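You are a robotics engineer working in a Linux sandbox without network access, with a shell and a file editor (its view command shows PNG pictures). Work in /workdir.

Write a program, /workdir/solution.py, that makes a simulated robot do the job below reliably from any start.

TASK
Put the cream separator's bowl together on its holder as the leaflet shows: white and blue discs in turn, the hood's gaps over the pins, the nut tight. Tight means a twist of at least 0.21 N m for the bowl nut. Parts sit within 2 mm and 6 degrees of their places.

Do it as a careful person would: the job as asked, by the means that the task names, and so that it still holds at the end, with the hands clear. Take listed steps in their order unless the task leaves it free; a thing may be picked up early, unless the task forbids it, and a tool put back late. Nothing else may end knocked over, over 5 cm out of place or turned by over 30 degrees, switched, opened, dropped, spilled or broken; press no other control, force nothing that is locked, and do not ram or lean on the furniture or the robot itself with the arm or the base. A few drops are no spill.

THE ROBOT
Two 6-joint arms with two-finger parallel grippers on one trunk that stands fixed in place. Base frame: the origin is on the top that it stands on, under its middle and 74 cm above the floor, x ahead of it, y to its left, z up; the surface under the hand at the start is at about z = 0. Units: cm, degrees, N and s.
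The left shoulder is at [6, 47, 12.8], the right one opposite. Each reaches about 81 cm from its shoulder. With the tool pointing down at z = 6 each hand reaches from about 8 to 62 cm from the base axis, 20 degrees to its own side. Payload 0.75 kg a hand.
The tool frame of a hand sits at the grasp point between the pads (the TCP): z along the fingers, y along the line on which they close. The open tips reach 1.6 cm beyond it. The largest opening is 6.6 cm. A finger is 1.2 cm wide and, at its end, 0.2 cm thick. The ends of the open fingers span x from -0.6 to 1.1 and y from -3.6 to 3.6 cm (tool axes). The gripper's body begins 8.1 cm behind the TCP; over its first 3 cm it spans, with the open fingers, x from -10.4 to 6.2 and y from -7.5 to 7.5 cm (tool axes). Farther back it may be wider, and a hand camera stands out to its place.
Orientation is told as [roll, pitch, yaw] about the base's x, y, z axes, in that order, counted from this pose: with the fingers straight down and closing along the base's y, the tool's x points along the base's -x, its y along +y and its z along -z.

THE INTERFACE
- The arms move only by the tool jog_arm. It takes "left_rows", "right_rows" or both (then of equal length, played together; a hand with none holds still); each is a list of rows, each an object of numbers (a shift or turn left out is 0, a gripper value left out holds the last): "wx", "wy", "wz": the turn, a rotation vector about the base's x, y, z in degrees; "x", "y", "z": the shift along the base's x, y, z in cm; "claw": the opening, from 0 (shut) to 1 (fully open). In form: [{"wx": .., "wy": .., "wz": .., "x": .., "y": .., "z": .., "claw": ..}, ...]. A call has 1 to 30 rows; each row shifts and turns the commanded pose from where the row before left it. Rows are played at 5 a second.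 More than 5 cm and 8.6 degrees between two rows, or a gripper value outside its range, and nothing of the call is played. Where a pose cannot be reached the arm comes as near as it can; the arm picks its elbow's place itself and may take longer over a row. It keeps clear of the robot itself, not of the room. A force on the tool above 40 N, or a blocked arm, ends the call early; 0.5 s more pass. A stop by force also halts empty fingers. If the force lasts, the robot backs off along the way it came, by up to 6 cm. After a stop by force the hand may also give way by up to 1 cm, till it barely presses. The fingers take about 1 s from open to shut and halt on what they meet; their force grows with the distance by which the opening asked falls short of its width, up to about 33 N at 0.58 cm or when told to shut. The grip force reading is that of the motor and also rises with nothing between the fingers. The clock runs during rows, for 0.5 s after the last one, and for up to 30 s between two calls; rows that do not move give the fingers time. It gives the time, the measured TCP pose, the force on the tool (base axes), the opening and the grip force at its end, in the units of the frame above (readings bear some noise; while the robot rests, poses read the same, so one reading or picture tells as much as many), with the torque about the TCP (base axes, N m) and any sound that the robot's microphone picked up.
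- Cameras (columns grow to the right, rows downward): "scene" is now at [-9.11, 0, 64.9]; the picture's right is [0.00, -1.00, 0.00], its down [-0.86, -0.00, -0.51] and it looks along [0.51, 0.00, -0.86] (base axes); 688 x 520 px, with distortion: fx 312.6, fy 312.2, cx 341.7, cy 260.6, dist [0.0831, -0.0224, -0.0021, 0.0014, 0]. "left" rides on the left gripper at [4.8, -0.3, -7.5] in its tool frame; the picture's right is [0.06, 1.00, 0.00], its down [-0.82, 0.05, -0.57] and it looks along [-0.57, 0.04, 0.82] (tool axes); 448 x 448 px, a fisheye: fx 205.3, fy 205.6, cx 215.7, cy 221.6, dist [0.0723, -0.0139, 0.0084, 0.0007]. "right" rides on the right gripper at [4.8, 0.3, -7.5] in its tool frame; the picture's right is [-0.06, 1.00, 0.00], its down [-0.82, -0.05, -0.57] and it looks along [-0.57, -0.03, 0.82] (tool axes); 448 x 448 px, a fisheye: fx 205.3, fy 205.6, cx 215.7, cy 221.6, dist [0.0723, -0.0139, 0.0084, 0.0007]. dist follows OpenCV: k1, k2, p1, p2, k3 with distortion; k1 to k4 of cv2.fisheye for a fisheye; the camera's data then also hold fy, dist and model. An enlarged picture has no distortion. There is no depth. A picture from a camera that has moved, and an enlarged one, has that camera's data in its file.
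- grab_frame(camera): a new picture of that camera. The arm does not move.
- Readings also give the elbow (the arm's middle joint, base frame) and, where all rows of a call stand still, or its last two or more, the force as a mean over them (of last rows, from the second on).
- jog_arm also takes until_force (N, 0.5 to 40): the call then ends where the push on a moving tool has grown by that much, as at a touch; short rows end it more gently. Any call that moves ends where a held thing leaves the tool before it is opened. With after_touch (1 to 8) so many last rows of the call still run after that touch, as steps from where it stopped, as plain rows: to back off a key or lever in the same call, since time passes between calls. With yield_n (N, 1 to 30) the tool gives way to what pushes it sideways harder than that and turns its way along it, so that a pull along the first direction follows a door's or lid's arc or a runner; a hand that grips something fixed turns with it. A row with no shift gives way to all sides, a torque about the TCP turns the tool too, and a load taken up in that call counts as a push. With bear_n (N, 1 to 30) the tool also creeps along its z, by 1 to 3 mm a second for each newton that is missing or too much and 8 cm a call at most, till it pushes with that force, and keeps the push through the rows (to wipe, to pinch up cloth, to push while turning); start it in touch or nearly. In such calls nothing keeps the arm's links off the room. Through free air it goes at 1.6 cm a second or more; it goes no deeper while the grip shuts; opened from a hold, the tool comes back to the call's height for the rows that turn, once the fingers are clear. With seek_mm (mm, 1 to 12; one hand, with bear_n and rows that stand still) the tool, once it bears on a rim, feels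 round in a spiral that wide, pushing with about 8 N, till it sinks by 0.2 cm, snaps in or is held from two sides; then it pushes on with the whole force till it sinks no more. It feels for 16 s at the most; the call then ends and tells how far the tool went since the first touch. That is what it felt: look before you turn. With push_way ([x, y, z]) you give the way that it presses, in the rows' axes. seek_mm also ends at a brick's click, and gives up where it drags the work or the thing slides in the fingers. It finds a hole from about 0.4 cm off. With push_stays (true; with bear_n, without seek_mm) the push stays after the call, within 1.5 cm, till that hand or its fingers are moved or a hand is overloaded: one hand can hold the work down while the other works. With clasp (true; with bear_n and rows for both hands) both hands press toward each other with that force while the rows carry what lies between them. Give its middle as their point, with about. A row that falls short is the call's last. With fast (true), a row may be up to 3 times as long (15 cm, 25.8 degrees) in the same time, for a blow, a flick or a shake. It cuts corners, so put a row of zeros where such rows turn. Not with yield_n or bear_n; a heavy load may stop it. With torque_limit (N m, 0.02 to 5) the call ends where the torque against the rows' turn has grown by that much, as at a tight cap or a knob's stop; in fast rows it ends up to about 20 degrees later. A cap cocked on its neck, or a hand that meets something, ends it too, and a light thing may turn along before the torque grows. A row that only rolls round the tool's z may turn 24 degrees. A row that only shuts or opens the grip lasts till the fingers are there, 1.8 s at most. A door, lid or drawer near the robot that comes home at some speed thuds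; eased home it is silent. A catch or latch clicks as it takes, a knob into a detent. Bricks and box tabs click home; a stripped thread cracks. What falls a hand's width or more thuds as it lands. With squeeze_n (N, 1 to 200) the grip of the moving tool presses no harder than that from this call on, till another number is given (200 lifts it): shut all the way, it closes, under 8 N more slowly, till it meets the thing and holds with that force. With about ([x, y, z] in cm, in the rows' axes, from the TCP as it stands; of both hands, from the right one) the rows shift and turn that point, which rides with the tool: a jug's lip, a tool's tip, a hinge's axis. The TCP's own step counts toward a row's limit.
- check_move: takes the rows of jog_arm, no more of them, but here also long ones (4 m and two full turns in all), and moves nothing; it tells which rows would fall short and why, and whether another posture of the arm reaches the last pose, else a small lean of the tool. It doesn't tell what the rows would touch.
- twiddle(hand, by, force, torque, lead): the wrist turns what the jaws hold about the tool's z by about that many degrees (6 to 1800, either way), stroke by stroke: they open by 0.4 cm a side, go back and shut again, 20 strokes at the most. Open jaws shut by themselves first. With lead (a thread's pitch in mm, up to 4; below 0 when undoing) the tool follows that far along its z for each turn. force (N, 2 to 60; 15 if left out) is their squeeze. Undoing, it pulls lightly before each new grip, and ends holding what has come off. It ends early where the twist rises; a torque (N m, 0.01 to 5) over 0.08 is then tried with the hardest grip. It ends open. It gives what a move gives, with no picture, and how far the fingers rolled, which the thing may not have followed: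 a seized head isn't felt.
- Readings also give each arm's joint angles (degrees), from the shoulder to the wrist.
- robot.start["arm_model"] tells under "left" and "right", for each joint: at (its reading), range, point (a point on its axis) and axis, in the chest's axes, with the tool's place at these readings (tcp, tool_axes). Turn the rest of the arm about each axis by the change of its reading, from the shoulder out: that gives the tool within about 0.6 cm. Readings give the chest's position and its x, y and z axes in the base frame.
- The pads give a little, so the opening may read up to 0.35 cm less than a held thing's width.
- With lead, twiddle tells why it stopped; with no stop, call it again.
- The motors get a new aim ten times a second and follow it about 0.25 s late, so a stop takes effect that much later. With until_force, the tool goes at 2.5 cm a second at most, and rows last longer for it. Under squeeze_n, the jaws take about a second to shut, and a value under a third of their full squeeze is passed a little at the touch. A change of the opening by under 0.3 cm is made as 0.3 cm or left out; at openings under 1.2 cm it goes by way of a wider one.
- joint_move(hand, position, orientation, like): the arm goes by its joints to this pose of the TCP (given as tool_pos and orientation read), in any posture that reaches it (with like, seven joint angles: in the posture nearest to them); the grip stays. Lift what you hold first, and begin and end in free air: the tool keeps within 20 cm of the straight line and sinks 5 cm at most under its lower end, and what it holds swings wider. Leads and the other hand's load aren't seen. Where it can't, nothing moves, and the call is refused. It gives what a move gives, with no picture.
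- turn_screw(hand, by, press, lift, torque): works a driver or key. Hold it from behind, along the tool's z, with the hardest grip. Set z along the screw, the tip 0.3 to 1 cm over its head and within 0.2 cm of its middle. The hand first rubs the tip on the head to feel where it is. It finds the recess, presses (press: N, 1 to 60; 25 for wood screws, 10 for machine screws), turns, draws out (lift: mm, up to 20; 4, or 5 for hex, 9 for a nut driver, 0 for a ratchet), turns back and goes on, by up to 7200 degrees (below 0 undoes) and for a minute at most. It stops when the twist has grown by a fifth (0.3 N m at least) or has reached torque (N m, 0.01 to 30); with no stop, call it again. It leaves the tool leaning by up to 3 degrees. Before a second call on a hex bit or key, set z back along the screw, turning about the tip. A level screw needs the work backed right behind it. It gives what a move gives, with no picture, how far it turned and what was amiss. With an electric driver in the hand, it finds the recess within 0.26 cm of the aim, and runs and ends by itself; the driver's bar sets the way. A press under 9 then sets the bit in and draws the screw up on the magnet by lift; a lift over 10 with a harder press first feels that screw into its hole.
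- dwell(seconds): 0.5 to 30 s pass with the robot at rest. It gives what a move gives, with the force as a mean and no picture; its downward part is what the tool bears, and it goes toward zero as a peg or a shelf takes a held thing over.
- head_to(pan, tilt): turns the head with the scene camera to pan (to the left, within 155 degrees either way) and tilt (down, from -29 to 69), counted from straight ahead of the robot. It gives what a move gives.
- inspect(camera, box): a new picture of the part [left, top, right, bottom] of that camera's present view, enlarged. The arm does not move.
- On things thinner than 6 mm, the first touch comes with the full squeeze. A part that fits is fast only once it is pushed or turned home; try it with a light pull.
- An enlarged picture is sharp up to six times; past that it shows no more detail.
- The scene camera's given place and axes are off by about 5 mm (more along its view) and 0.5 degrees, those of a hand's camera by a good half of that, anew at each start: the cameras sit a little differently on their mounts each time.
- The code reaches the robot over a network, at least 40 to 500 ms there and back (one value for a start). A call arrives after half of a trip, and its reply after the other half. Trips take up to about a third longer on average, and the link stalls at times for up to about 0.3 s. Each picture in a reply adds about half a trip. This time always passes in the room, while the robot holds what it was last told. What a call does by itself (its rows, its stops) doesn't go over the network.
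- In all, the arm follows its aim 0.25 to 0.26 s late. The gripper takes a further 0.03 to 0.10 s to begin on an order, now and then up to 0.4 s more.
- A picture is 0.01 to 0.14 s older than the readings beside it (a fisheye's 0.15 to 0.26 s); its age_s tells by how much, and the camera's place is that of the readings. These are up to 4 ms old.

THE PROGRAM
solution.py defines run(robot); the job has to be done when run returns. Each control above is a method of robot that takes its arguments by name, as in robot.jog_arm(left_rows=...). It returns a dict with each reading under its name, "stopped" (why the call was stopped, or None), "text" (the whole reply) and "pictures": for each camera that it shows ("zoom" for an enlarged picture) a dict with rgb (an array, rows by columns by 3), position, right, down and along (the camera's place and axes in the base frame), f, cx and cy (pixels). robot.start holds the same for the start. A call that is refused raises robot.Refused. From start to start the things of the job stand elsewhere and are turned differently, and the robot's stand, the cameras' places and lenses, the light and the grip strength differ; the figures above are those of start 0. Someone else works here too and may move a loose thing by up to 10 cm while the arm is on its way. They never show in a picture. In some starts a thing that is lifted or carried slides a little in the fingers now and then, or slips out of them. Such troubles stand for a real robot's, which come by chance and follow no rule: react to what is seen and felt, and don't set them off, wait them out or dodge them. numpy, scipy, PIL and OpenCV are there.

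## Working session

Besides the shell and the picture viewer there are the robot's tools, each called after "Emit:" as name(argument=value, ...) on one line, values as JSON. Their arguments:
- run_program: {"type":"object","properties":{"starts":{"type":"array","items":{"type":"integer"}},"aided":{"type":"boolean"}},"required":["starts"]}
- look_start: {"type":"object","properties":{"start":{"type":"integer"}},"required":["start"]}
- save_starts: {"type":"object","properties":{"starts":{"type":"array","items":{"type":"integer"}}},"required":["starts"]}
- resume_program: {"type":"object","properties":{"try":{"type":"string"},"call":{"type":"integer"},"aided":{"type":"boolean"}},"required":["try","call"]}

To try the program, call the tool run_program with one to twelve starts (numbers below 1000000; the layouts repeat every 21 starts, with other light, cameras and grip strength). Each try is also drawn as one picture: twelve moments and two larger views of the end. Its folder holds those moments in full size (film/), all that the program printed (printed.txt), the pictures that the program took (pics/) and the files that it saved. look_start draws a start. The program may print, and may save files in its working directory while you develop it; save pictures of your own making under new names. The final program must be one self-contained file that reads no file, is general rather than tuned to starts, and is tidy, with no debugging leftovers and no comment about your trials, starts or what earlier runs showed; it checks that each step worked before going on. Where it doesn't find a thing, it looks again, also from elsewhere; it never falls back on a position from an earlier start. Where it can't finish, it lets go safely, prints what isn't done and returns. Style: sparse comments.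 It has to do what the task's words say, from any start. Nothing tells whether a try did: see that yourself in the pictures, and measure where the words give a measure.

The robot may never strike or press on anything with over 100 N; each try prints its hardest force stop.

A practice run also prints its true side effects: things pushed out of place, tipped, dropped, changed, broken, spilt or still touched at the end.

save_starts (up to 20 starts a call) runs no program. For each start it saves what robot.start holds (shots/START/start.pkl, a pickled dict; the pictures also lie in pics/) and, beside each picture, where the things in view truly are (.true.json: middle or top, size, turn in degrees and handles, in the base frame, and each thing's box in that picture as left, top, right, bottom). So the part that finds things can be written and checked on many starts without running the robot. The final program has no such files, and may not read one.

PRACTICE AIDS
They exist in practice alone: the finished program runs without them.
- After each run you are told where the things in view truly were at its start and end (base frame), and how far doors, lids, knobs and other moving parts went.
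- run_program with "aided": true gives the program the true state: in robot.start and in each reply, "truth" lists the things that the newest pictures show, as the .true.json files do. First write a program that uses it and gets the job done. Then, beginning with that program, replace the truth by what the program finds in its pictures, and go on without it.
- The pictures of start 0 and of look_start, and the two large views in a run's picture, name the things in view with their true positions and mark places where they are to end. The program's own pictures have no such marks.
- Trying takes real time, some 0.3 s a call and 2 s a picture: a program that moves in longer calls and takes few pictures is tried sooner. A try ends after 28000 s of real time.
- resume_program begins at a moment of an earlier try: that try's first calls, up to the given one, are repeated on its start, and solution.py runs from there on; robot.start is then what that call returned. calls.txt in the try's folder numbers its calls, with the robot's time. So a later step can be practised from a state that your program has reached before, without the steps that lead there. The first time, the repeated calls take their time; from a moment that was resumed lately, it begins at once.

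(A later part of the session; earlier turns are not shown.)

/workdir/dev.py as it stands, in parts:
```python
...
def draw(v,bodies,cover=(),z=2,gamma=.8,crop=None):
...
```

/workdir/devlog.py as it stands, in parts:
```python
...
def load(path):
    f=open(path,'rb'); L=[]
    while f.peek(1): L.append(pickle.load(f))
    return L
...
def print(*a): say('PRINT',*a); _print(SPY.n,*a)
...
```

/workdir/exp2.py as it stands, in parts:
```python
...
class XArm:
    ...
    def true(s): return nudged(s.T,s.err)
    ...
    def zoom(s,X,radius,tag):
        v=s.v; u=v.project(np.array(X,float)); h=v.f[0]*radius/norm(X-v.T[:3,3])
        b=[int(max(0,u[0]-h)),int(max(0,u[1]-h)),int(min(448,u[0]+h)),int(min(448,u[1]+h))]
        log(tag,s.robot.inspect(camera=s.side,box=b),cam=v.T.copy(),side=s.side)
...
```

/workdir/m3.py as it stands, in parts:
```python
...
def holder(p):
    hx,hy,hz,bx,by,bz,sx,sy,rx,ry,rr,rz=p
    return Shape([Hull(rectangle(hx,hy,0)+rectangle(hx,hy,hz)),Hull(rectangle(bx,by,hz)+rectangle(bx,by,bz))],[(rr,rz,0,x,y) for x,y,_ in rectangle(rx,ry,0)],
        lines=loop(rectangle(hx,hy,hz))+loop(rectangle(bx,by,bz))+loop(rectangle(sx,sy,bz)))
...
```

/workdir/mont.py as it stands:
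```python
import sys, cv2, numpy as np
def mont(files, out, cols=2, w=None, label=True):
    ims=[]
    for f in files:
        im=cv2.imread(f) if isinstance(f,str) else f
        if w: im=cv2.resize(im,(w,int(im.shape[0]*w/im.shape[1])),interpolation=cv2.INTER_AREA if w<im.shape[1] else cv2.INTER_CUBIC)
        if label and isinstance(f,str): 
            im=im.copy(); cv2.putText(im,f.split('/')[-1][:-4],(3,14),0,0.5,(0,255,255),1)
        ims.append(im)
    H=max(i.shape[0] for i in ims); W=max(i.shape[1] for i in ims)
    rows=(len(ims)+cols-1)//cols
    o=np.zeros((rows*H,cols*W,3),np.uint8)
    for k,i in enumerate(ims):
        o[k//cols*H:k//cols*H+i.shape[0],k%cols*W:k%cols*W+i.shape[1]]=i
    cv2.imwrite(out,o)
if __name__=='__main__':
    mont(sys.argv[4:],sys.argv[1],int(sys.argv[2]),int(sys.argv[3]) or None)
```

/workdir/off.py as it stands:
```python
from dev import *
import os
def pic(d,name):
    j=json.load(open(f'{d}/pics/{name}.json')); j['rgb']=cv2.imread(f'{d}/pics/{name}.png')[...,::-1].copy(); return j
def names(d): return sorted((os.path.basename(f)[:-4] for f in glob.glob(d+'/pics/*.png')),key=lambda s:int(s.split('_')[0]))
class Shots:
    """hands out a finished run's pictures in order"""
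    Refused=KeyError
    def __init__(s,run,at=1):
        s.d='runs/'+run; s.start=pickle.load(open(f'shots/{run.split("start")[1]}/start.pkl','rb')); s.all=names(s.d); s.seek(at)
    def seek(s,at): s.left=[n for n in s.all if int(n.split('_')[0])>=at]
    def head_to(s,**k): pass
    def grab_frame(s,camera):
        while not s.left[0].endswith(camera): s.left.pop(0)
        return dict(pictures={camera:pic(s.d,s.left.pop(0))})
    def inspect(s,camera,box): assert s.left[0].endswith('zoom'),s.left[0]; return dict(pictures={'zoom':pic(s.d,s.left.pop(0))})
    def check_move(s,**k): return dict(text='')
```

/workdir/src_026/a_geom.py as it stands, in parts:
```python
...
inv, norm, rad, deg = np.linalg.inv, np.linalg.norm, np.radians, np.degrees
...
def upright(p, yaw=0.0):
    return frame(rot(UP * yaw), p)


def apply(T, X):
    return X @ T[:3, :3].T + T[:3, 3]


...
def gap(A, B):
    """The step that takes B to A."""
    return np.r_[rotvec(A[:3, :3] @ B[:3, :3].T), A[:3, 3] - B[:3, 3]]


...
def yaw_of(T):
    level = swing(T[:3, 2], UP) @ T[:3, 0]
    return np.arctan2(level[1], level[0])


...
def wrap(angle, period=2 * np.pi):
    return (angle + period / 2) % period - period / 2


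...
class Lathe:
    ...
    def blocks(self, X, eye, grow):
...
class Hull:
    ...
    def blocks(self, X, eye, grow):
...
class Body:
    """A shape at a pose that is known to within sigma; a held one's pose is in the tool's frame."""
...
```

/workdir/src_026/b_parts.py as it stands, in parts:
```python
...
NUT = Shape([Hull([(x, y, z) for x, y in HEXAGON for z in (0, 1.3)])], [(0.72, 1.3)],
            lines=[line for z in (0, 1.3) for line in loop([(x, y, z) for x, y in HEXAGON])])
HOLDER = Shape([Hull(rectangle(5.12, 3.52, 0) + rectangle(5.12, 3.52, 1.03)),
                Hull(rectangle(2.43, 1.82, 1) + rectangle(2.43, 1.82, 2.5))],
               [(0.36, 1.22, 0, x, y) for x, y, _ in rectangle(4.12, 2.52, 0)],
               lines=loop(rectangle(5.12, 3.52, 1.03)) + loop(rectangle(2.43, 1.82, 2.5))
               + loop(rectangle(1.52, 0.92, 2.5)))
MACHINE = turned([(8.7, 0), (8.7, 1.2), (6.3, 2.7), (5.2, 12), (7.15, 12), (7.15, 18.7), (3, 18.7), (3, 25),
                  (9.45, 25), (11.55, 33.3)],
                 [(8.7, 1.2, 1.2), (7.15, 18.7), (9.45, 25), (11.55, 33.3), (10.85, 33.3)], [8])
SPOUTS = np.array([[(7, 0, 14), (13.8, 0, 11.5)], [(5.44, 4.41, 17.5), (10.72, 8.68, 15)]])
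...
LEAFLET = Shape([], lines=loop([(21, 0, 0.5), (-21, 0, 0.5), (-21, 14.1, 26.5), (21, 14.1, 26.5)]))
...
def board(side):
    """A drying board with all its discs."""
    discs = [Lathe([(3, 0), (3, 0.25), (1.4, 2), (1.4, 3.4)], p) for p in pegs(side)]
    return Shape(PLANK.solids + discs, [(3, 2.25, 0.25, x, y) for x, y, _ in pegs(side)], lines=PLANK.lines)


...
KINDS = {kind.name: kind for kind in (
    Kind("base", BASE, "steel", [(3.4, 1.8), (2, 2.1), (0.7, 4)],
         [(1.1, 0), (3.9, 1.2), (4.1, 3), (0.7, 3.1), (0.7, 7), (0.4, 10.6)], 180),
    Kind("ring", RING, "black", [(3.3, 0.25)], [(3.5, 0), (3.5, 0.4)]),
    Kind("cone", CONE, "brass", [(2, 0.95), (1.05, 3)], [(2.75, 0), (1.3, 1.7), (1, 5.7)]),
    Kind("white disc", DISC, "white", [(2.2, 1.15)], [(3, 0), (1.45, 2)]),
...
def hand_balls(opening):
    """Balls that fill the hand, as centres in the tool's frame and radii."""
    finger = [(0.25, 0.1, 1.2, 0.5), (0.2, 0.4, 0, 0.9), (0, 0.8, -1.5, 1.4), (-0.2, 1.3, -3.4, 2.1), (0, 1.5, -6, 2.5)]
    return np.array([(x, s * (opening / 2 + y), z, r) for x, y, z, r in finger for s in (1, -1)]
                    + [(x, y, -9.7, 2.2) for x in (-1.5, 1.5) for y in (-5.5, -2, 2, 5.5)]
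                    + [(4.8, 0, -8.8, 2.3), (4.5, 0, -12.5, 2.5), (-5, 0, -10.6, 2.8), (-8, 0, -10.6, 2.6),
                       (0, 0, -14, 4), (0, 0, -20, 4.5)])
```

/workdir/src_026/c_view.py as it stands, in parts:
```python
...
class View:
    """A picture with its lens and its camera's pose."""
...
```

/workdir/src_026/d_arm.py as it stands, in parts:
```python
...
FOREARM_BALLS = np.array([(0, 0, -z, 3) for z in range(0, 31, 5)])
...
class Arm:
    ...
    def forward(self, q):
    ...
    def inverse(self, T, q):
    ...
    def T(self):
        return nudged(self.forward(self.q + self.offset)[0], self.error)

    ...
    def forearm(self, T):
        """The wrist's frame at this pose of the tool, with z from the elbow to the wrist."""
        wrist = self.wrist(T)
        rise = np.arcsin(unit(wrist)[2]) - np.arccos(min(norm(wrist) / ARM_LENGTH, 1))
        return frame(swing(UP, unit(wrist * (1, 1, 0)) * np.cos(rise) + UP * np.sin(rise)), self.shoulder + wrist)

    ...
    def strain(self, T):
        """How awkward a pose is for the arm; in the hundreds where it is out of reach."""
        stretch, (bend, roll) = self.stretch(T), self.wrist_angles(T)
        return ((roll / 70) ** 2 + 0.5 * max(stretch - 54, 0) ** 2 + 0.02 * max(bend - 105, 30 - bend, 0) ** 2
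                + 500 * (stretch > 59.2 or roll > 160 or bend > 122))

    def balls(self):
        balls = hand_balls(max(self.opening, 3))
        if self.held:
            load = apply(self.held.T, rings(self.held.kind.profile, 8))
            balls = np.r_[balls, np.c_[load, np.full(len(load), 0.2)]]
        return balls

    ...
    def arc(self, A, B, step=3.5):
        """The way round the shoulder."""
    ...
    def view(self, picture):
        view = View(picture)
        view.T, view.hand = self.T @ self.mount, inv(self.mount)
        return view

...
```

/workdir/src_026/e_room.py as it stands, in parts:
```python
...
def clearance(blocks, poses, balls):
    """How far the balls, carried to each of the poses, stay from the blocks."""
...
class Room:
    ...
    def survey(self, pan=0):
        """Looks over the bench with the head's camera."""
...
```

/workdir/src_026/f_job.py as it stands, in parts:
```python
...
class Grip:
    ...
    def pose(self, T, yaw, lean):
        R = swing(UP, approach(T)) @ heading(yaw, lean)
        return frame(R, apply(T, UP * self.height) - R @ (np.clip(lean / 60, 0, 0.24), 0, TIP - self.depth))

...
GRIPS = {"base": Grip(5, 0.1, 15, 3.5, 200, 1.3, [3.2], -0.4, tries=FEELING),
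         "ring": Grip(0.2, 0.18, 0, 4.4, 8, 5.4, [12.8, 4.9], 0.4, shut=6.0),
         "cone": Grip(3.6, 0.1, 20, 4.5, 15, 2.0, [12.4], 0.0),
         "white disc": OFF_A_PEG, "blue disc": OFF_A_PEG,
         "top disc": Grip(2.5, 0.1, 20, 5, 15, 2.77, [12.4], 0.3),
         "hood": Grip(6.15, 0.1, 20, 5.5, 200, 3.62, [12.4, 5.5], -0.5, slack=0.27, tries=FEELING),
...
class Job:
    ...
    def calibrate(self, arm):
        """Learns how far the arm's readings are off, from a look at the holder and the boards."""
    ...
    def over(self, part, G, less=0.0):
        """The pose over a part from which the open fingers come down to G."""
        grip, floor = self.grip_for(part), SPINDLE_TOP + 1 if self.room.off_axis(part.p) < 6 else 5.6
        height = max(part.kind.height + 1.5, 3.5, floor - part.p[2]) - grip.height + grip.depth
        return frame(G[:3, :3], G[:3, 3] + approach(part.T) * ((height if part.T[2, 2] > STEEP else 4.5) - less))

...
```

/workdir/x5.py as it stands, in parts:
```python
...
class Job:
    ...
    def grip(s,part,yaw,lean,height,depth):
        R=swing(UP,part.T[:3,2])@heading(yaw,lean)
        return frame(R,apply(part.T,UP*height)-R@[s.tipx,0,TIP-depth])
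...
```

```bash
cd /workdir; cat > t73.py <<'EOF'
from off import *
S=Shots('026_start221'); j=Job(S); r=j.room; D=pickle.load(open('r221.pkl','rb'))
r.holder=Body(HOLDER,D['holder']); r.machine=Body(MACHINE,D['machine']); r.leaflet=Body(LEAFLET,D['leaflet']); r.boards=[Body(board(s),T) for s,T in zip((1,-1),D['boards'])]
arm=j.arms[1]; j.arm=arm; grip=GRIPS['nut']
nut=Body(NUT,upright((44.2,-50.4,0),rad(float(sys.argv[1]))),kind=KINDS['nut']); r.parts=[nut]
B=r.blocks(nut); balls=hand_balls(grip.opening)
print(apply(r.machine.T,SPOUTS))
for yaw in yaw_of(nut.T)+rad(np.arange(30,390,60)):
  for lean in(-50,-35,-20,-10,0,10,20,30,40,52,62):
    G=grip.pose(nut.T,yaw,lean); way=[j.over(nut,G),j.over(nut,G,1.5),G]; st=max(arm.strain(way[0]),arm.strain(G))
    if st>500: continue
    c=np.array([clearance([b],way,balls) for b in B]); k=np.unravel_index(c.argmin(),c.shape)
    fa=clearance(B,[arm.forearm(T) for T in way],FOREARM_BALLS).min()
    print(f'yaw {deg(wrap(yaw)):5.0f} lean {lean:4d} strain {st:5.1f} free {c.min():5.1f} block {k[0]} pose {k[1]} ball {balls[k[2]]} forearm {fa:.1f}')
EOF
export OMP_NUM_THREADS=1; python3 t73.py 0
```

```text
[[[ 54.84 -49.21  14.  ]
  [ 52.29 -42.91  11.5 ]]

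 [[ 51.33 -52.31  17.5 ]
  [ 45.39 -49.02  15.  ]]]
yaw    30 lean  -50 strain   1.8 free  -4.8 block 12 pose 0 ball [ 1.5 -5.5 -9.7  2.2] forearm -0.6
yaw    30 lean  -35 strain   0.1 free  -4.8 block 12 pose 0 ball [-1.5 -5.5 -9.7  2.2] forearm -2.8
yaw    30 lean  -20 strain   0.2 free  -5.7 block 13 pose 0 ball [  0.    0.  -20.    4.5] forearm -4.2
yaw    30 lean  -10 strain   0.2 free  -5.6 block 15 pose 2 ball [  0.   0. -14.   4.] forearm -3.2
yaw    30 lean    0 strain   0.3 free  -4.1 block 15 pose 2 ball [  0.   0. -14.   4.] forearm -1.2
yaw    30 lean   10 strain   0.4 free  -3.3 block 15 pose 1 ball [ -5.    0.  -10.6   2.8] forearm 1.2
yaw    30 lean   20 strain   0.7 free  -3.3 block 15 pose 2 ball [ -5.    0.  -10.6   2.8] forearm 4.0
yaw    30 lean   30 strain   1.5 free  -3.9 block 15 pose 2 ball [ -8.    0.  -10.6   2.6] forearm 6.9
yaw    30 lean   40 strain   2.7 free  -1.7 block 15 pose 2 ball [ -8.    0.  -10.6   2.6] forearm 9.6
yaw    30 lean   52 strain   4.2 free   0.6 block 0 pose 2 ball [0.25 2.5  1.2  0.5 ] forearm 11.4
yaw    30 lean   62 strain   5.1 free  -0.5 block 0 pose 2 ball [ 4.8  0.  -8.8  2.3] forearm 8.2
yaw    90 lean  -50 strain   0.5 free  -1.8 block 14 pose 0 ball [-1.5 -5.5 -9.7  2.2] forearm 6.2
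yaw    90 lean  -35 strain   0.7 free  -3.4 block 15 pose 1 ball [ 4.8  0.  -8.8  2.3] forearm 5.5
yaw    90 lean  -20 strain   1.1 free  -3.4 block 15 pose 2 ball [  4.5   0.  -12.5   2.5] forearm 2.8
yaw    90 lean  -10 strain   1.5 free  -4.8 block 15 pose 2 ball [  0.   0. -14.   4.] forearm 0.5
yaw    90 lean    0 strain   1.8 free  -4.1 block 15 pose 2 ball [  0.   0. -14.   4.] forearm -1.2
yaw    90 lean   10 strain   2.3 free  -3.7 block 15 pose 0 ball [-1.5 -5.5 -9.7  2.2] forearm -2.1
yaw    90 lean   20 strain   2.8 free  -3.6 block 13 pose 0 ball [  0.    0.  -20.    4.5] forearm -2.1
yaw    90 lean   30 strain   3.3 free  -3.9 block 15 pose 2 ball [ -8.    0.  -10.6   2.6] forearm -1.3
yaw    90 lean   40 strain   3.6 free  -2.8 block 12 pose 0 ball [-1.5 -5.5 -9.7  2.2] forearm 0.4
yaw    90 lean   52 strain   4.0 free  -2.5 block 12 pose 0 ball [-1.5 -5.5 -9.7  2.2] forearm 3.7
yaw    90 lean   62 strain   4.2 free  -2.0 block 12 pose 0 ball [-1.5 -5.5 -9.7  2.2] forearm 5.9
yaw   150 lean  -50 strain   0.7 free  -1.4 block 19 pose 2 ball [ -8.    0.  -10.6   2.6] forearm 7.4
yaw   150 lean  -35 strain   2.9 free  -2.4 block 15 pose 1 ball [ 4.8  0.  -8.8  2.3] forearm 7.1
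yaw   150 lean  -20 strain   3.9 free  -2.9 block 15 pose 2 ball [  4.5   0.  -12.5   2.5] forearm 3.7
yaw   150 lean  -10 strain   4.5 free  -3.6 block 15 pose 1 ball [ 1.5 -2.  -9.7  2.2] forearm 2.5
yaw   150 lean    0 strain   4.9 free  -4.2 block 15 pose 1 ball [ 1.5 -2.  -9.7  2.2] forearm -1.2
yaw   150 lean   10 strain   5.2 free  -6.2 block 13 pose 0 ball [  0.    0.  -20.    4.5] forearm -4.7
yaw  -150 lean  -50 strain   0.7 free  -0.0 block 0 pose 2 ball [ -8.    0.  -10.6   2.6] forearm 11.7
yaw  -150 lean  -35 strain   1.8 free  -0.9 block 15 pose 1 ball [ 4.8  0.  -8.8  2.3] forearm 8.4
yaw  -150 lean  -20 strain   3.2 free  -3.5 block 15 pose 1 ball [ 4.8  0.  -8.8  2.3] forearm 4.2
yaw  -150 lean  -10 strain   3.8 free  -4.5 block 15 pose 2 ball [  4.5   0.  -12.5   2.5] forearm 1.4
yaw  -150 lean    0 strain   4.3 free  -4.1 block 15 pose 2 ball [  0.   0. -14.   4.] forearm -1.2
yaw  -150 lean   10 strain   4.6 free  -5.7 block 15 pose 2 ball [  0.   0. -14.   4.] forearm -3.1
yaw  -150 lean   20 strain   4.9 free  -5.6 block 13 pose 0 ball [  0.    0.  -20.    4.5] forearm -4.1
yaw  -150 lean   30 strain   5.0 free  -5.4 block 13 pose 0 ball [  0.    0.  -20.    4.5] forearm -3.9
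yaw  -150 lean   40 strain   5.0 free  -5.6 block 14 pose 2 ball [  0.   0. -14.   4.] forearm -2.2
yaw  -150 lean   52 strain   7.3 free  -4.8 block 12 pose 0 ball [-1.5  5.5 -9.7  2.2] forearm -0.4
yaw   -90 lean  -50 strain   0.4 free  -2.5 block 12 pose 0 ball [ 1.5  5.5 -9.7  2.2] forearm 3.3
yaw   -90 lean  -35 strain   0.6 free  -2.8 block 12 pose 0 ball [ 1.5  5.5 -9.7  2.2] forearm -0.5
yaw   -90 lean  -20 strain   0.9 free  -3.6 block 13 pose 0 ball [  0.    0.  -20.    4.5] forearm -2.1
yaw   -90 lean  -10 strain   1.1 free  -3.9 block 15 pose 0 ball [ 1.5  5.5 -9.7  2.2] forearm -2.1
yaw   -90 lean    0 strain   1.5 free  -4.1 block 15 pose 2 ball [  0.   0. -14.   4.] forearm -1.2
yaw   -90 lean   10 strain   1.9 free  -4.9 block 15 pose 2 ball [  0.   0. -14.   4.] forearm 0.5
yaw   -90 lean   20 strain   2.5 free  -3.3 block 15 pose 1 ball [-1.5  2.  -9.7  2.2] forearm 2.7
yaw   -90 lean   30 strain   3.0 free  -3.5 block 15 pose 2 ball [ -5.    0.  -10.6   2.8] forearm 4.4
yaw   -90 lean   40 strain   3.4 free  -3.8 block 15 pose 2 ball [ -8.    0.  -10.6   2.6] forearm 5.6
yaw   -90 lean   52 strain   3.9 free  -2.2 block 15 pose 2 ball [ -8.    0.  -10.6   2.6] forearm 6.0
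yaw   -90 lean   62 strain   4.2 free  -1.9 block 14 pose 1 ball [-1.5  5.5 -9.7  2.2] forearm 4.1
yaw   -30 lean  -50 strain   3.6 free  -8.3 block 12 pose 0 ball [  0.   0. -14.   4.] forearm -6.6
yaw   -30 lean  -35 strain   0.1 free  -7.5 block 11 pose 2 ball [ -8.    0.  -10.6   2.6] forearm -5.0
yaw   -30 lean  -20 strain   0.1 free  -6.9 block 13 pose 0 ball [  0.    0.  -20.    4.5] forearm -5.4
yaw   -30 lean  -10 strain   0.1 free  -6.4 block 13 pose 0 ball [  0.    0.  -20.    4.5] forearm -4.9
yaw   -30 lean    0 strain   0.1 free  -4.5 block 12 pose 0 ball [ -8.    0.  -10.6   2.6] forearm -1.2
yaw   -30 lean   10 strain   0.2 free  -3.7 block 15 pose 1 ball [-1.5  2.  -9.7  2.2] forearm 2.3
yaw   -30 lean   20 strain   0.4 free  -2.7 block 15 pose 2 ball [ -5.    0.  -10.6   2.8] forearm 3.6
yaw   -30 lean   30 strain   2.2 free  -3.0 block 15 pose 2 ball [ -8.    0.  -10.6   2.6] forearm 5.7
yaw   -30 lean   40 strain   3.7 free  -2.9 block 15 pose 2 ball [ -8.    0.  -10.6   2.6] forearm 8.3
yaw   -30 lean   52 strain   4.6 free  -0.1 block 15 pose 2 ball [ -8.    0.  -10.6   2.6] forearm 6.9
```

```bash
cd /workdir; cat > t72.py <<'EOF'
from off import *
S=Shots(sys.argv[1]); j=Job(S); j.room.survey(0); r=j.room
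print(r.holder.p,r.machine and r.machine.p,r.leaflet and r.leaflet.p,[b.p for b in r.boards])
for b in r.parts:
    if 'disc' not in b.kind.name or not b.sure: print(b.kind.name,b.p,round(b.support,2),b.sure)
print(S.all[:24])
for t in json.load(open(f'shots/{sys.argv[1].split("start")[1]}/pics/000_scene.true.json'))['things']:
    if 'disc' not in t['name']: print({k:v for k,v in t.items() if k in('name','centre','yaw','tilt')})
EOF
export OMP_NUM_THREADS=1; python3 t72.py 026_start20; python3 t72.py 026_start228; python3 - <<'EOF'
import cv2,numpy as np,glob,os
d='/workdir/runs/026_start20/pics/'
n=sorted((os.path.basename(f) for f in glob.glob(d+'*zoom.png')),key=lambda s:int(s.split('_')[0]))[:6]
ims=[cv2.imread(d+k) for k in n]; print([i.shape for i in ims])
cv2.imwrite('/workdir/pics/a.png',np.hstack([ims[0],ims[3]]) if ims[0].shape[0]==ims[3].shape[0] else np.vstack([cv2.resize(i,(900,int(900*i.shape[0]/i.shape[1]))) for i in (ims[0],ims[3])]))
EOF
```

```text
[26.27  5.03  0.  ] [ 63.14 -40.88  -0.  ] [47.02 24.58  0.1 ] [array([31.16, 27.07,  0.  ]), array([ 32.27, -18.15,   0.  ])]
base [32.04 59.09 -0.2 ] 0.72 True
ring [ 22.93 -40.37   1.38] 0.67 False
cone [ 4.62 29.26 -0.04] 0.78 True
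hood [ 13.05 -26.84   0.58] 0.82 True
nut [57.15 -6.02  0.  ] 0.79 True
['000_scene', '000_left', '000_right', '005_scene', '006_zoom', '007_zoom', '008_zoom', '009_zoom', '010_zoom', '011_zoom', '012_zoom', '017_right', '024_left', '029_left', '030_zoom', '034_left', '035_zoom', '042_left', '047_left', '048_zoom', '052_left', '053_zoom', '056_left', '059_left']
{'name': 'bowl base', 'centre': [32.1, 59.3, 5.3], 'yaw': 29.0, 'tilt': 0}
{'name': 'sealing ring', 'centre': [22.8, -40.5, 1.5], 'yaw': -118.0, 'tilt': 0}
{'name': 'distributor cone', 'centre': [4.6, 29.3, 2.9], 'yaw': 26.0, 'tilt': 0}
{'name': 'bowl hood', 'centre': [13.1, -27.2, 3.6], 'yaw': 105.0, 'tilt': 0}
{'name': 'bowl nut', 'centre': [57.3, -6.2, 0.7], 'yaw': -21.0, 'tilt': 0}
{'name': 'ring rest', 'centre': [22.8, -40.5, 0.7], 'yaw': -118.0, 'tilt': 0}
[25.92 -3.43  0.  ] [ 62.65 -49.32  -0.  ] [52.02  8.83  0.13] [array([35.69, 19.41,  0.  ]), array([ 27.86, -26.07,   0.  ])]
base [ 23.4  -25.61   0.21] 0.35 False
ring [ 28.51 -50.51   1.11] 0.63 False
cone [ 8.53 24.82  0.33] 0.77 True
hood [ 50.47 -23.18   0.39] 0.71 True
nut [ 34.44 -59.68  -0.03] 0.78 True
['000_scene', '000_left', '000_right', '006_scene', '007_zoom', '008_zoom', '009_zoom', '010_zoom', '011_zoom', '012_zoom', '013_zoom', '017_right', '024_left', '026_left', '029_left', '034_left', '036_left', '038_left', '043_left', '045_left', '048_left', '053_scene', '054_zoom', '055_zoom']
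{'name': 'bowl base', 'centre': [46.1, 39.6, 5.3], 'yaw': -175.0, 'tilt': 0}
{'name': 'sealing ring', 'centre': [29.0, -52.3, 1.5], 'yaw': -94.0, 'tilt': 0}
{'name': 'distributor cone', 'centre': [8.9, 23.1, 2.9], 'yaw': 37.0, 'tilt': 0}
{'name': 'bowl hood', 'centre': [51.3, -25.0, 3.6], 'yaw': -137.0, 'tilt': 0}
{'name': 'bowl nut', 'centre': [35.1, -61.8, 0.7], 'yaw': -40.0, 'tilt': 0}
{'name': 'drying board', 'centre': [28.3, -27.6, 2.3], 'yaw': -93.0, 'tilt': 0}
[(516, 688, 3), (516, 688, 3), (516, 688, 3), (516, 688, 3), (516, 688, 3), (516, 688, 3)]
```

View /workdir/pics/a.png

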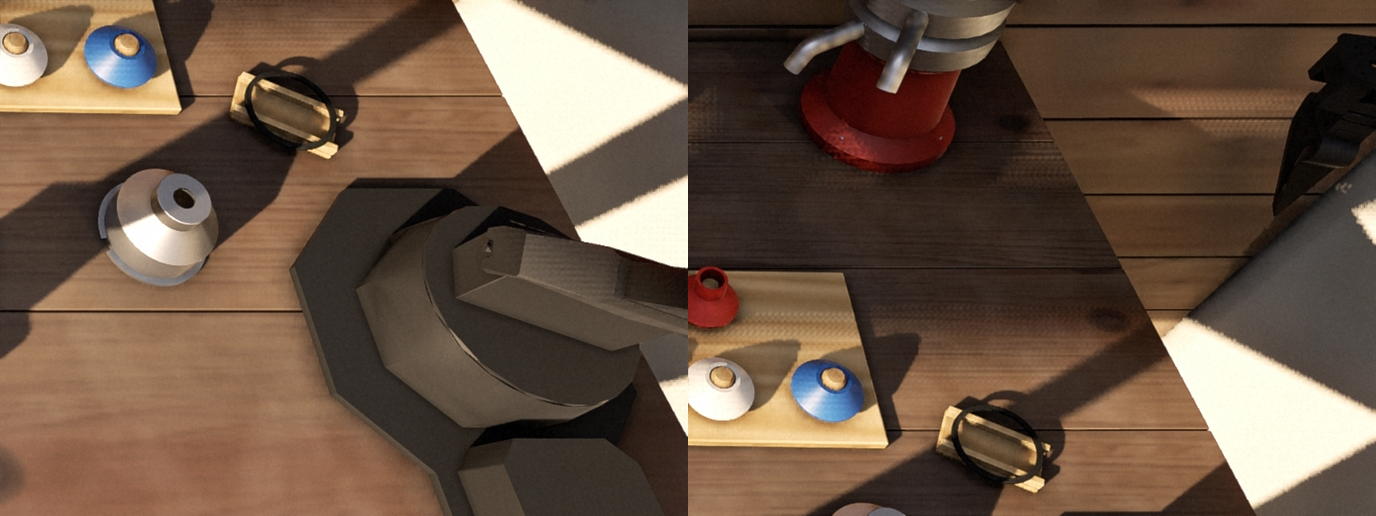

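```bash
cd /workdir; cat > t74.py <<'EOF'
from off import *
d='runs/'+sys.argv[1]; a,b=map(int,sys.argv[2:4]); out=[]
for n in names(d):
    if a<=int(n.split('_')[0])<=b and 'zoom' not in n:
        j=json.load(open(f'{d}/pics/{n}.json')); out.append(n+('' if 'scene' in n else str(np.round(j['position']).astype(int))))
print(' '.join(out))
EOF
python3 t74.py 026_start20 50 620;  python3 t74.py 026_start228 0 200
```

```text
052_left[24 11 17] 056_left[24 11 16] 059_left[24 11 14] 064_left[25 11 21] 070_scene 078_scene 087_scene 097_left[26 57 28] 102_right[ 27 -57  28] 107_left[27 40 28] 112_right[ 28 -39  28] 117_left[16 27 28] 122_right[ 16 -26  28] 128_left[23 11 28] 135_right[ 16 -43  13] 141_right[ 16 -43   9] 148_scene 156_scene 167_left[34 22 13] 175_scene 183_scene 194_right[ 47 -11  12] 202_scene 210_scene 218_scene 227_left[26 57 28] 231_right[ 27 -57  28] 236_left[27 40 28] 240_right[ 28 -39  28] 245_left[16 27 28] 249_right[ 16 -26  28] 255_left[23 10 28] 262_scene 270_scene 278_scene 287_left[26 57 28] 291_right[ 27 -57  28] 296_left[27 39 28] 300_right[ 28 -39  28] 304_left[16 27 28] 309_right[ 16 -26  28] 314_left[23 10 28] 322_right[ 46 -13  12] 330_scene 338_scene 346_scene 355_left[26 57 28] 359_right[ 27 -57  28] 363_left[27 39 28] 368_right[ 28 -39  28] 372_left[16 26 28] 376_right[ 16 -26  28] 382_left[23 10 28] 386_left[27 27 16] 392_scene 400_scene 408_scene 417_left[27 57 28] 421_right[ 27 -57  28] 425_left[27 40 28] 430_right[ 27 -39  28] 434_left[16 26 28] 438_right[ 16 -26  28] 443_left[23 11 28] 451_right[ 45 -22  13] 458_scene 466_scene 474_scene 483_left[27 57 28] 487_right[ 27 -57  28] 491_left[27 39 28] 495_right[ 28 -39  28] 500_left[16 27 28] 504_right[ 16 -26  28] 509_left[23 10 28] 515_right[ 19 -45  14] 521_right[ 19 -45  10] 525_right[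 19 -45  14] 528_right[25 -1 22] 531_right[24 -1 21] 533_right[24  0 13] 534_right[24  0 13] 536_right[25  0 12] 540_right[25 -1 21] 550_left[24  9 15] 559_left[24  8 22] 563_left[ 3 37 15] 567_left[ 4 36 10] 573_left[ 4 37 15] 576_left[23 12 24] 578_left[23 12 23] 580_left[24 12 14] 585_left[23 12 20] 588_left[22 23 13] 593_left[22 23  9] 596_left[22 23 13] 598_left[23 12 21] 600_left[23 12 19] 602_left[23 12 15] 603_left[23 12 15] 608_left[23 12 15] 610_left[23 12 13] 612_left[23 12 11] 616_left[24 12 20] 619_left[23 33 13]
000_scene 000_left[27 16 36] 000_right[ 29 -10  29] 006_scene 017_right[ 23 -10  19] 024_left[23  3 19] 026_left[23  2 23] 029_left[23  4 20] 034_left[23  3 20] 036_left[23  2 23] 038_left[23  4 20] 043_left[23  3 19] 045_left[23  2 23] 048_left[23  4 20] 053_scene 063_left[42 39 20] 067_left[40 38 20] 073_left[40 38 12] 078_left[40 38 16] 083_left[25  1 16] 087_left[25  1 16] 090_left[25  1 14] 094_left[25  1 21] 100_scene 108_scene 117_scene 127_right[ 24 -50  15] 131_right[ 25 -52  11] 139_right[ 25 -51  15] 143_right[24 -8 23] 145_right[24 -9 22] 147_right[25 -9 14] 148_right[25 -9 14] 151_right[24 -9 14] 154_right[24 -9 13] 158_right[24 -9 22] 165_left[ 7 30 16] 171_left[ 7 29 10] 175_left[ 7 30 15] 178_left[23  2 24] 182_left[23  1 23] 184_left[23  1 14] 188_left[23  1 20] 192_left[29 14 14] 197_left[28 14  8]
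```

```bash
cd /workdir; python3 - <<'EOF'
import cv2,numpy as np
ims=[]
for n in ('20/pics/135_right','20/pics/141_right','20/pics/521_right','228/pics/024_left','228/pics/026_left','228/pics/048_left'):
    im=cv2.imread('runs/026_start'+n+'.png'); im=(255*(im/255.)**.7).astype(np.uint8); ims.append(cv2.resize(im,(560,560),interpolation=cv2.INTER_CUBIC))
cv2.imwrite('pics/a.png',np.vstack([np.hstack(ims[:3]),np.hstack(ims[3:])]))
EOF
```

```text
(no output)
```

View /workdir/pics/a.png

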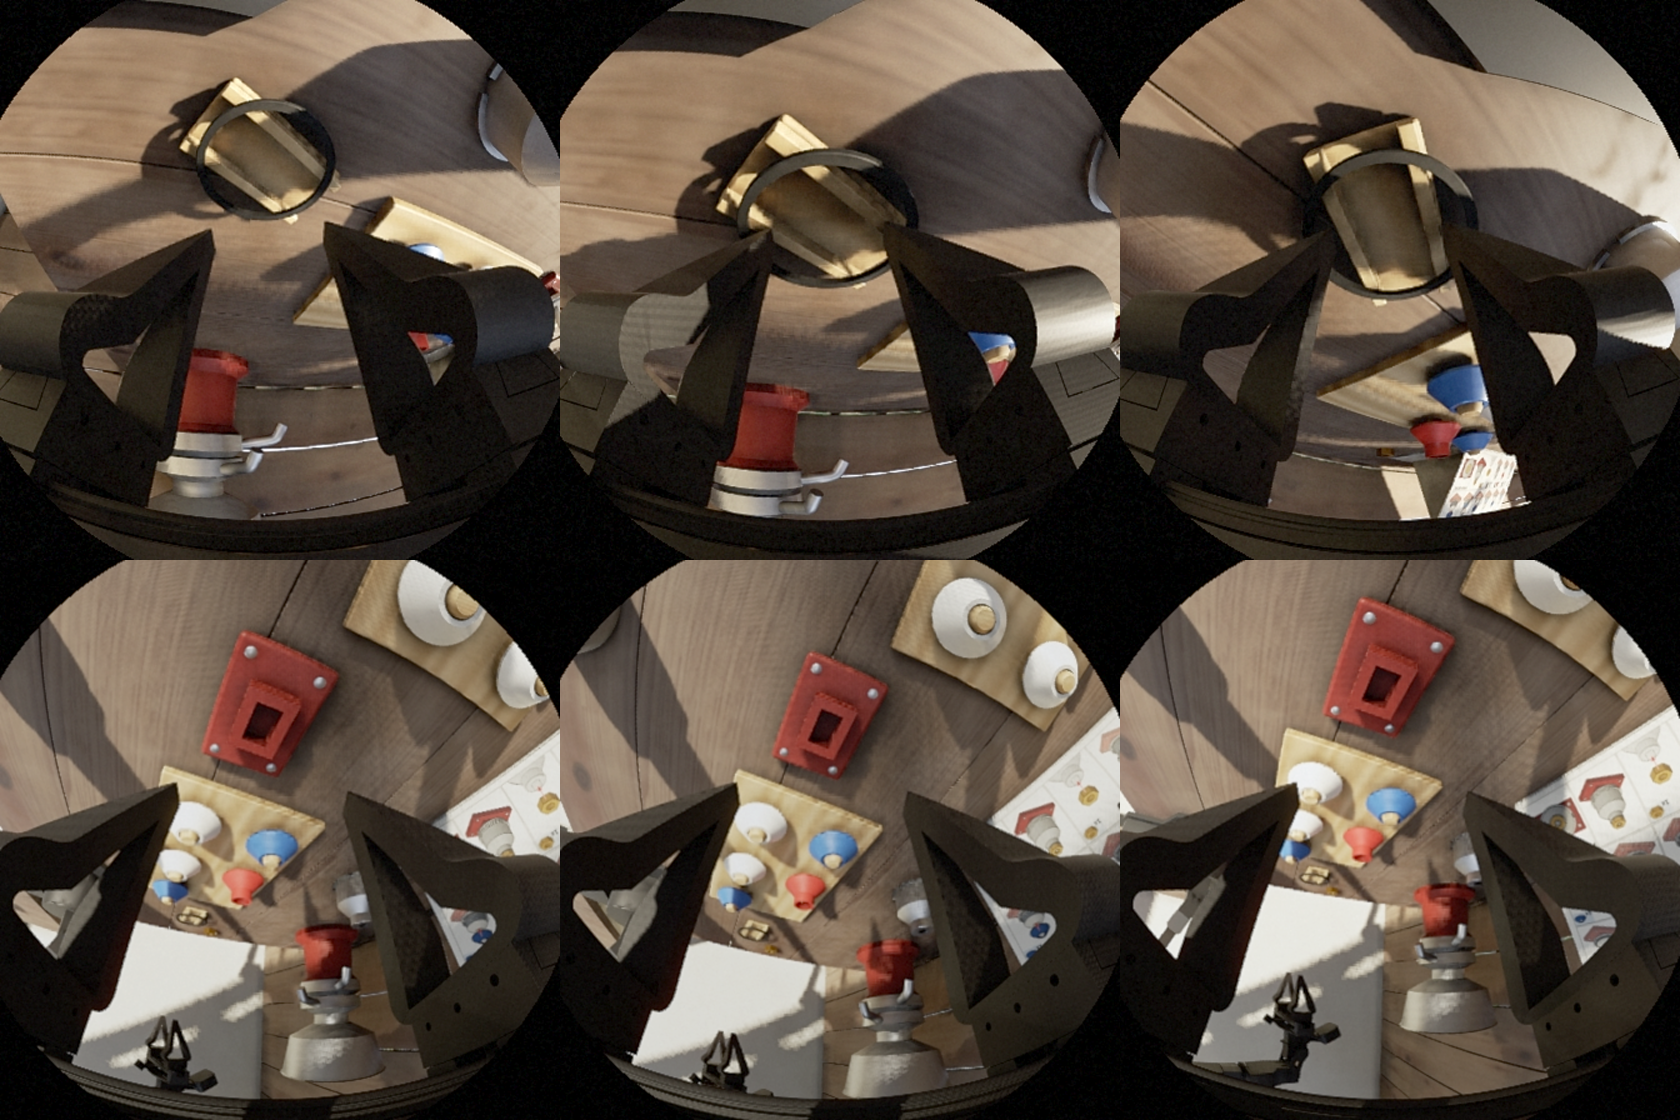

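```bash
cd /workdir; cat >> off.py <<'EOF'
def pose_at(S,arm,name):
    p=pic(S.d,name); N=inv(arm.first)@View(S.start['pictures'][arm.side]).T; T=View(p).T@inv(N)
    q=arm.q
    for W in arm.arc(arm.forward(q)[0],T): q=arm.inverse(W,q)
    arm.q=arm.inverse(T,q); S.seek(int(name.split('_')[0]))
EOF
cat > t75.py <<'EOF'
from off import *
import dev
S=Shots('026_start228'); j=Job(S); r=j.room; r.survey(0); L,Rr=j.arms
todo=['017_right','024_left','026_left','029_left','034_left','036_left','038_left','043_left','045_left','048_left']
j.travel=lambda arm,T: pose_at(S,arm,todo.pop(0))
_f=dev.fit; ims=[]
def f(view,bodies,*a,**k):
    _f(view,bodies,*a,**k)
    if not k and len(a)==2:
        print([(round(float(b.support),2),int(b.seen)) for b in bodies],gap(view.T,j.cur.T@j.cur.mount)*np.r_[[57.3]*3,1,1,1],[(b.p,round(deg(yaw_of(b.T)),1)) for b in bodies]); ims.append(draw(view,bodies,a[1],z=2))
dev.fit=f
for arm in(Rr,L,L,L):
    j.cur=arm
    try: j.calibrate(arm); print('ok',arm.offset)
    except Trouble as e: print(e)
mont(ims[:2],'pics/a.png',2)
EOF
export OMP_NUM_THREADS=1; python3 t75.py
```

```text
[(0.73, 244), (0.79, 208), (0.89, 37)] [ 1.06  1.83 -2.19 -0.7   1.19 -0.28] [(array([25.92, -3.43, -0.  ]), np.float64(88.6)), (array([35.74, 19.11,  0.  ]), np.float64(-84.4)), (array([ 28.42, -25.79,   0.  ]), np.float64(-93.7))]
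ok [ 0.79  1.36 -1.37  1.24 -0.26  2.76]
[(0.56, 235), (0.78, 111), (0.32, 218)] [ 7.03  1.98 -2.59  0.52  0.24  0.29] [(array([25.92, -3.43, -0.  ]), np.float64(89.0)), (array([36.09, 19.03,  0.  ]), np.float64(-84.4)), (array([ 28.51, -25.09,   0.  ]), np.float64(-92.3))]
[(0.46, 205), (0.91, 136), (0.67, 212)] [ 1.74  0.58 -1.51 -0.16  0.98 -0.28] [(array([25.92, -3.43, -0.  ]), np.float64(90.3)), (array([35.24, 18.46,  0.  ]), np.float64(-83.1)), (array([ 27.64, -26.1 ,   0.  ]), np.float64(-92.5))]
[(0.71, 218), (0.46, 98), (0.87, 182)] [ 1.47  0.26 -1.26 -0.05  1.87 -0.47] [(array([25.92, -3.43,  0.  ]), np.float64(90.1)), (array([35.19, 18.54,  0.  ]), np.float64(-83.4)), (array([ 27.7 , -25.91,  -0.  ]), np.float64(-92.7))]
the left hand's camera does not make out the holder
[(0.55, 230), (0.75, 113), (0.28, 215)] [ 6.75  2.7  -2.59  0.75  0.25  0.26] [(array([25.92, -3.43, -0.  ]), np.float64(89.1)), (array([36.08, 19.02,  0.  ]), np.float64(-84.5)), (array([ 28.73, -25.32,   0.  ]), np.float64(-94.3))]
[(0.73, 201), (0.91, 138), (0.51, 220)] [ 1.77  0.77 -2.4  -0.01  1.84 -0.18] [(array([25.92, -3.43, -0.  ]), np.float64(89.0)), (array([35.62, 19.14,  0.  ]), np.float64(-84.1)), (array([ 27.99, -25.35,   0.  ]), np.float64(-93.2))]
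[(0.76, 214), (0.41, 95), (0.89, 185)] [ 1.83  0.35 -1.49 -0.05  2.04 -0.23] [(array([25.92, -3.43,  0.  ]), np.float64(89.6)), (array([35.21, 18.89,  0.  ]), np.float64(-82.4)), (array([ 27.6 , -25.82,  -0.  ]), np.float64(-92.9))]
the left hand's camera does not make out the holder
[(0.6, 231), (0.74, 110), (0.29, 218)] [ 8.5   0.51 -2.29  0.03 -0.27  0.51] [(array([25.92, -3.43, -0.  ]), np.float64(89.3)), (array([36.15, 19.13,  0.  ]), np.float64(-84.2)), (array([ 28.56, -25.05,   0.  ]), np.float64(-93.6))]
[(0.73, 200), (0.9, 140), (0.53, 220)] [ 1.92  0.97 -2.5   0.06  1.91 -0.1 ] [(array([25.92, -3.43, -0.  ]), np.float64(89.1)), (array([35.64, 19.2 ,  0.  ]), np.float64(-84.1)), (array([ 27.98, -25.31,   0.  ]), np.float64(-93.2))]
[(0.82, 213), (0.59, 92), (0.87, 183)] [ 1.73  0.32 -1.34 -0.07  2.03 -0.23] [(array([25.92, -3.43,  0.  ]), np.float64(89.9)), (array([35.35, 19.06,  0.  ]), np.float64(-83.3)), (array([ 27.67, -25.8 ,  -0.  ]), np.float64(-92.7))]
the left hand's camera does not make out the holder
```

View /workdir/pics/a.png

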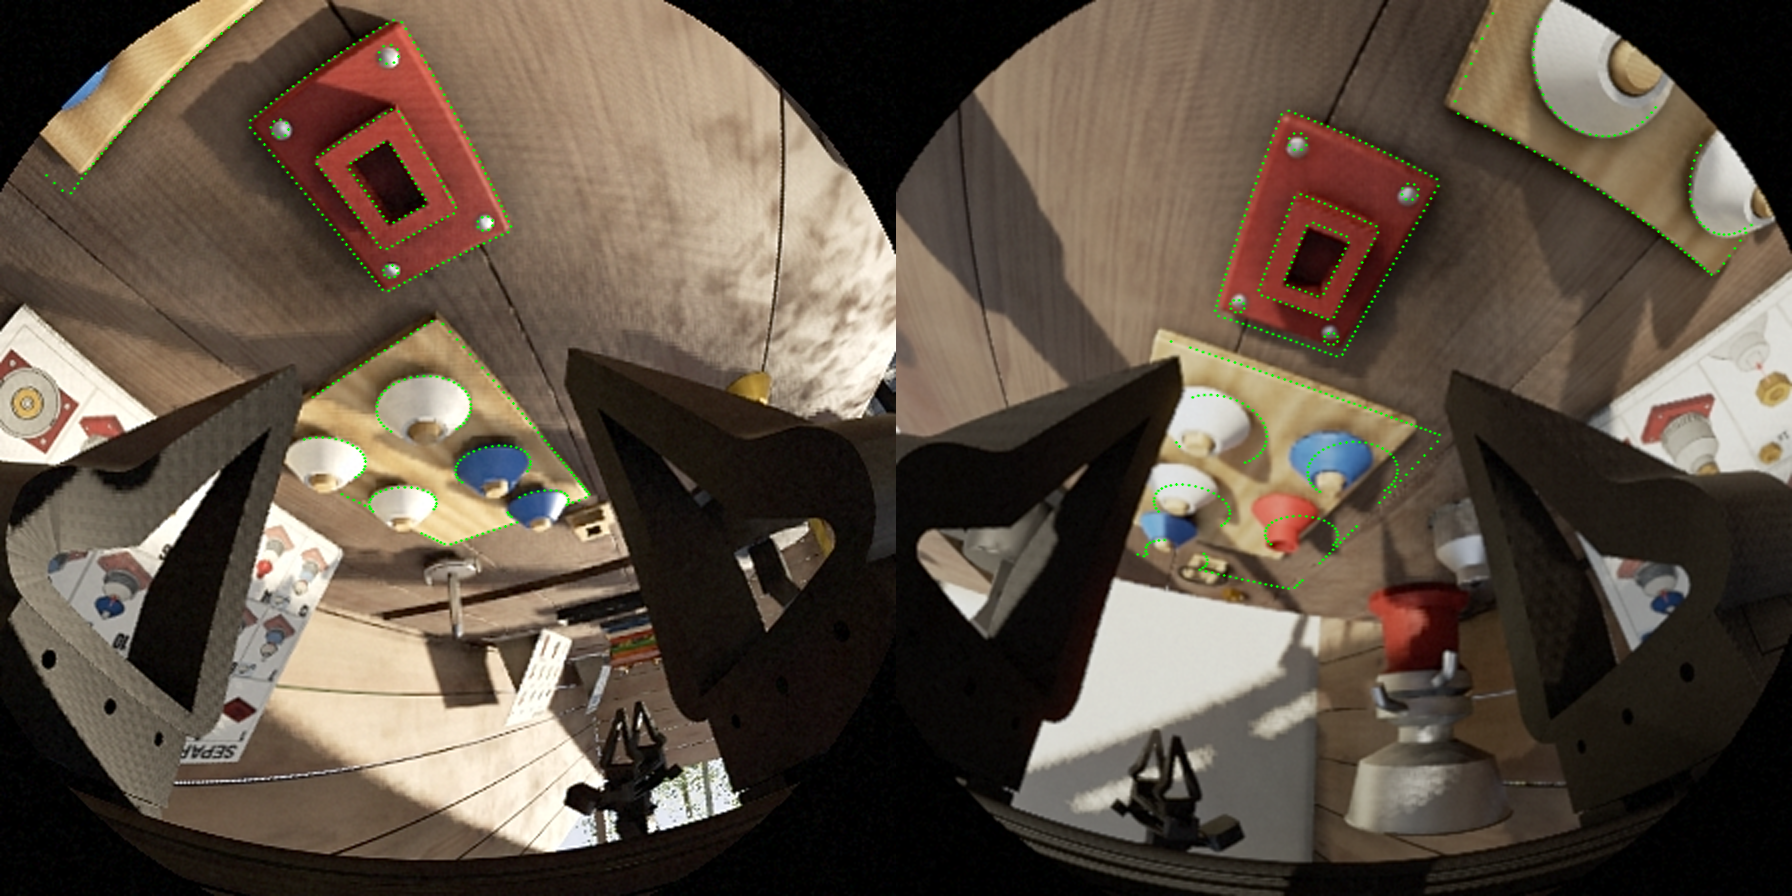

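```bash
cd /workdir; ls runs | sed 's/_start.*//' | sort | uniq -c | tr '\n' ' '; cat lv.py | head -50; ls runs/025_start*/ -d | tr '\n' ' '; ls runs/025_start86/ ; ls runs/025_start86/pics | head -20 | tr '\n' ' '
```

```text
      1 002       1 003       1 004       1 005       1 006       2 007       2 008       2 009       1 010      12 011       1 012       1 013       4 014       1 015      12 016      12 017      10 018       6 019      12 020      12 021       6 022       1 023       1 024      12 025      12 026 from dev import *
import os
def unpack(r): return dict(r,pictures={k:dict(p,rgb=cv2.imdecode(p['rgb'],1)) for k,p in r['pictures'].items()})
def load(path):
    f=open(path,'rb'); L=[]
    while f.peek(1): L.append(pickle.load(f))
    return L[0] if len(L)==1 else L
class Run:
    def __init__(s,run):
        s.L=load(f'runs/{run}/log.pkl'); s.calls={l['n']:l for l in s.L if l['tag']=='call'}
        s.fits={}
        for l in s.L:
            if l['tag']=='fit': s.fits.setdefault(l['n'],[]).append(l)
    def reply(s,n):
        while s.calls[n]['name']!='jog_arm': n-=1
        return s.calls[n]['r']
    def pic(s,n):
        while not s.calls[n]['r']['pictures']: n-=1
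        return n
    def get(s,n):
        n=s.pic(n); r=unpack(s.calls[n]['r']); v=View(list(r['pictures'].values())[0]); v.n=n; v.truth=r.get('truth'); B={}; side=s.calls[n]['k']['camera']
        for f in s.fits.get(n,[]):
            v.T=f['cam'].copy(); v.hand=f['hand']
            for i,(name,T,held,*_) in enumerate(f['bodies']):
                k=KINDS.get(name); sh=k.shape if k else HOLDER if name=='holder' else board(1 if i==1 else -1) if name=='board' else None
                if sh: B[name,i,len(f['bodies'])]=Body(sh,T.copy(),kind=k,held=held)
        cov=[Body(fingers(s.reply(n)[side+'_opening'])[0],np.eye(4),held=True)] if side!='scene' else []
        return v,list(B.values()),cov
def out(ims,cols):
    if os.path.exists('pics/a.png'): os.remove('pics/a.png')
    mont(ims,'pics/a.png',cols)
def show(run,ns,cols=3,z=1.2):
    R=Run(run); ims=[]
    for n in ns:
        v,B,c=R.get(abs(n)); im=draw(v,B if n>0 else [],c,z=z*448/v.rgb.shape[1]); cv2.putText(im,f'{v.n}',(3,14),0,.5,(0,255,255)); ims.append(im)
    out(ims,cols)
if __name__=='__main__':
    show(sys.argv[1],[int(a) for a in sys.argv[4:]],int(sys.argv[2]),float(sys.argv[3]))
runs/025_start101/ runs/025_start105/ runs/025_start115/ runs/025_start116/ runs/025_start121/ runs/025_start86/ runs/025_start87/ runs/025_start89/ runs/025_start91/ runs/025_start93/ runs/025_start97/ runs/025_start99/ calls.txt
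film
film.png
log.pkl
log.txt
pics
printed.txt
solution.py
000_left.json 000_left.png 000_right.json 000_right.png 000_scene.json 000_scene.png 007_scene.json 007_scene.png 008_zoom.json 008_zoom.png 009_zoom.json 009_zoom.png 010_zoom.json 010_zoom.png 011_zoom.json 011_zoom.png 012_zoom.json 012_zoom.png 013_zoom.json 013_zoom.png 
```

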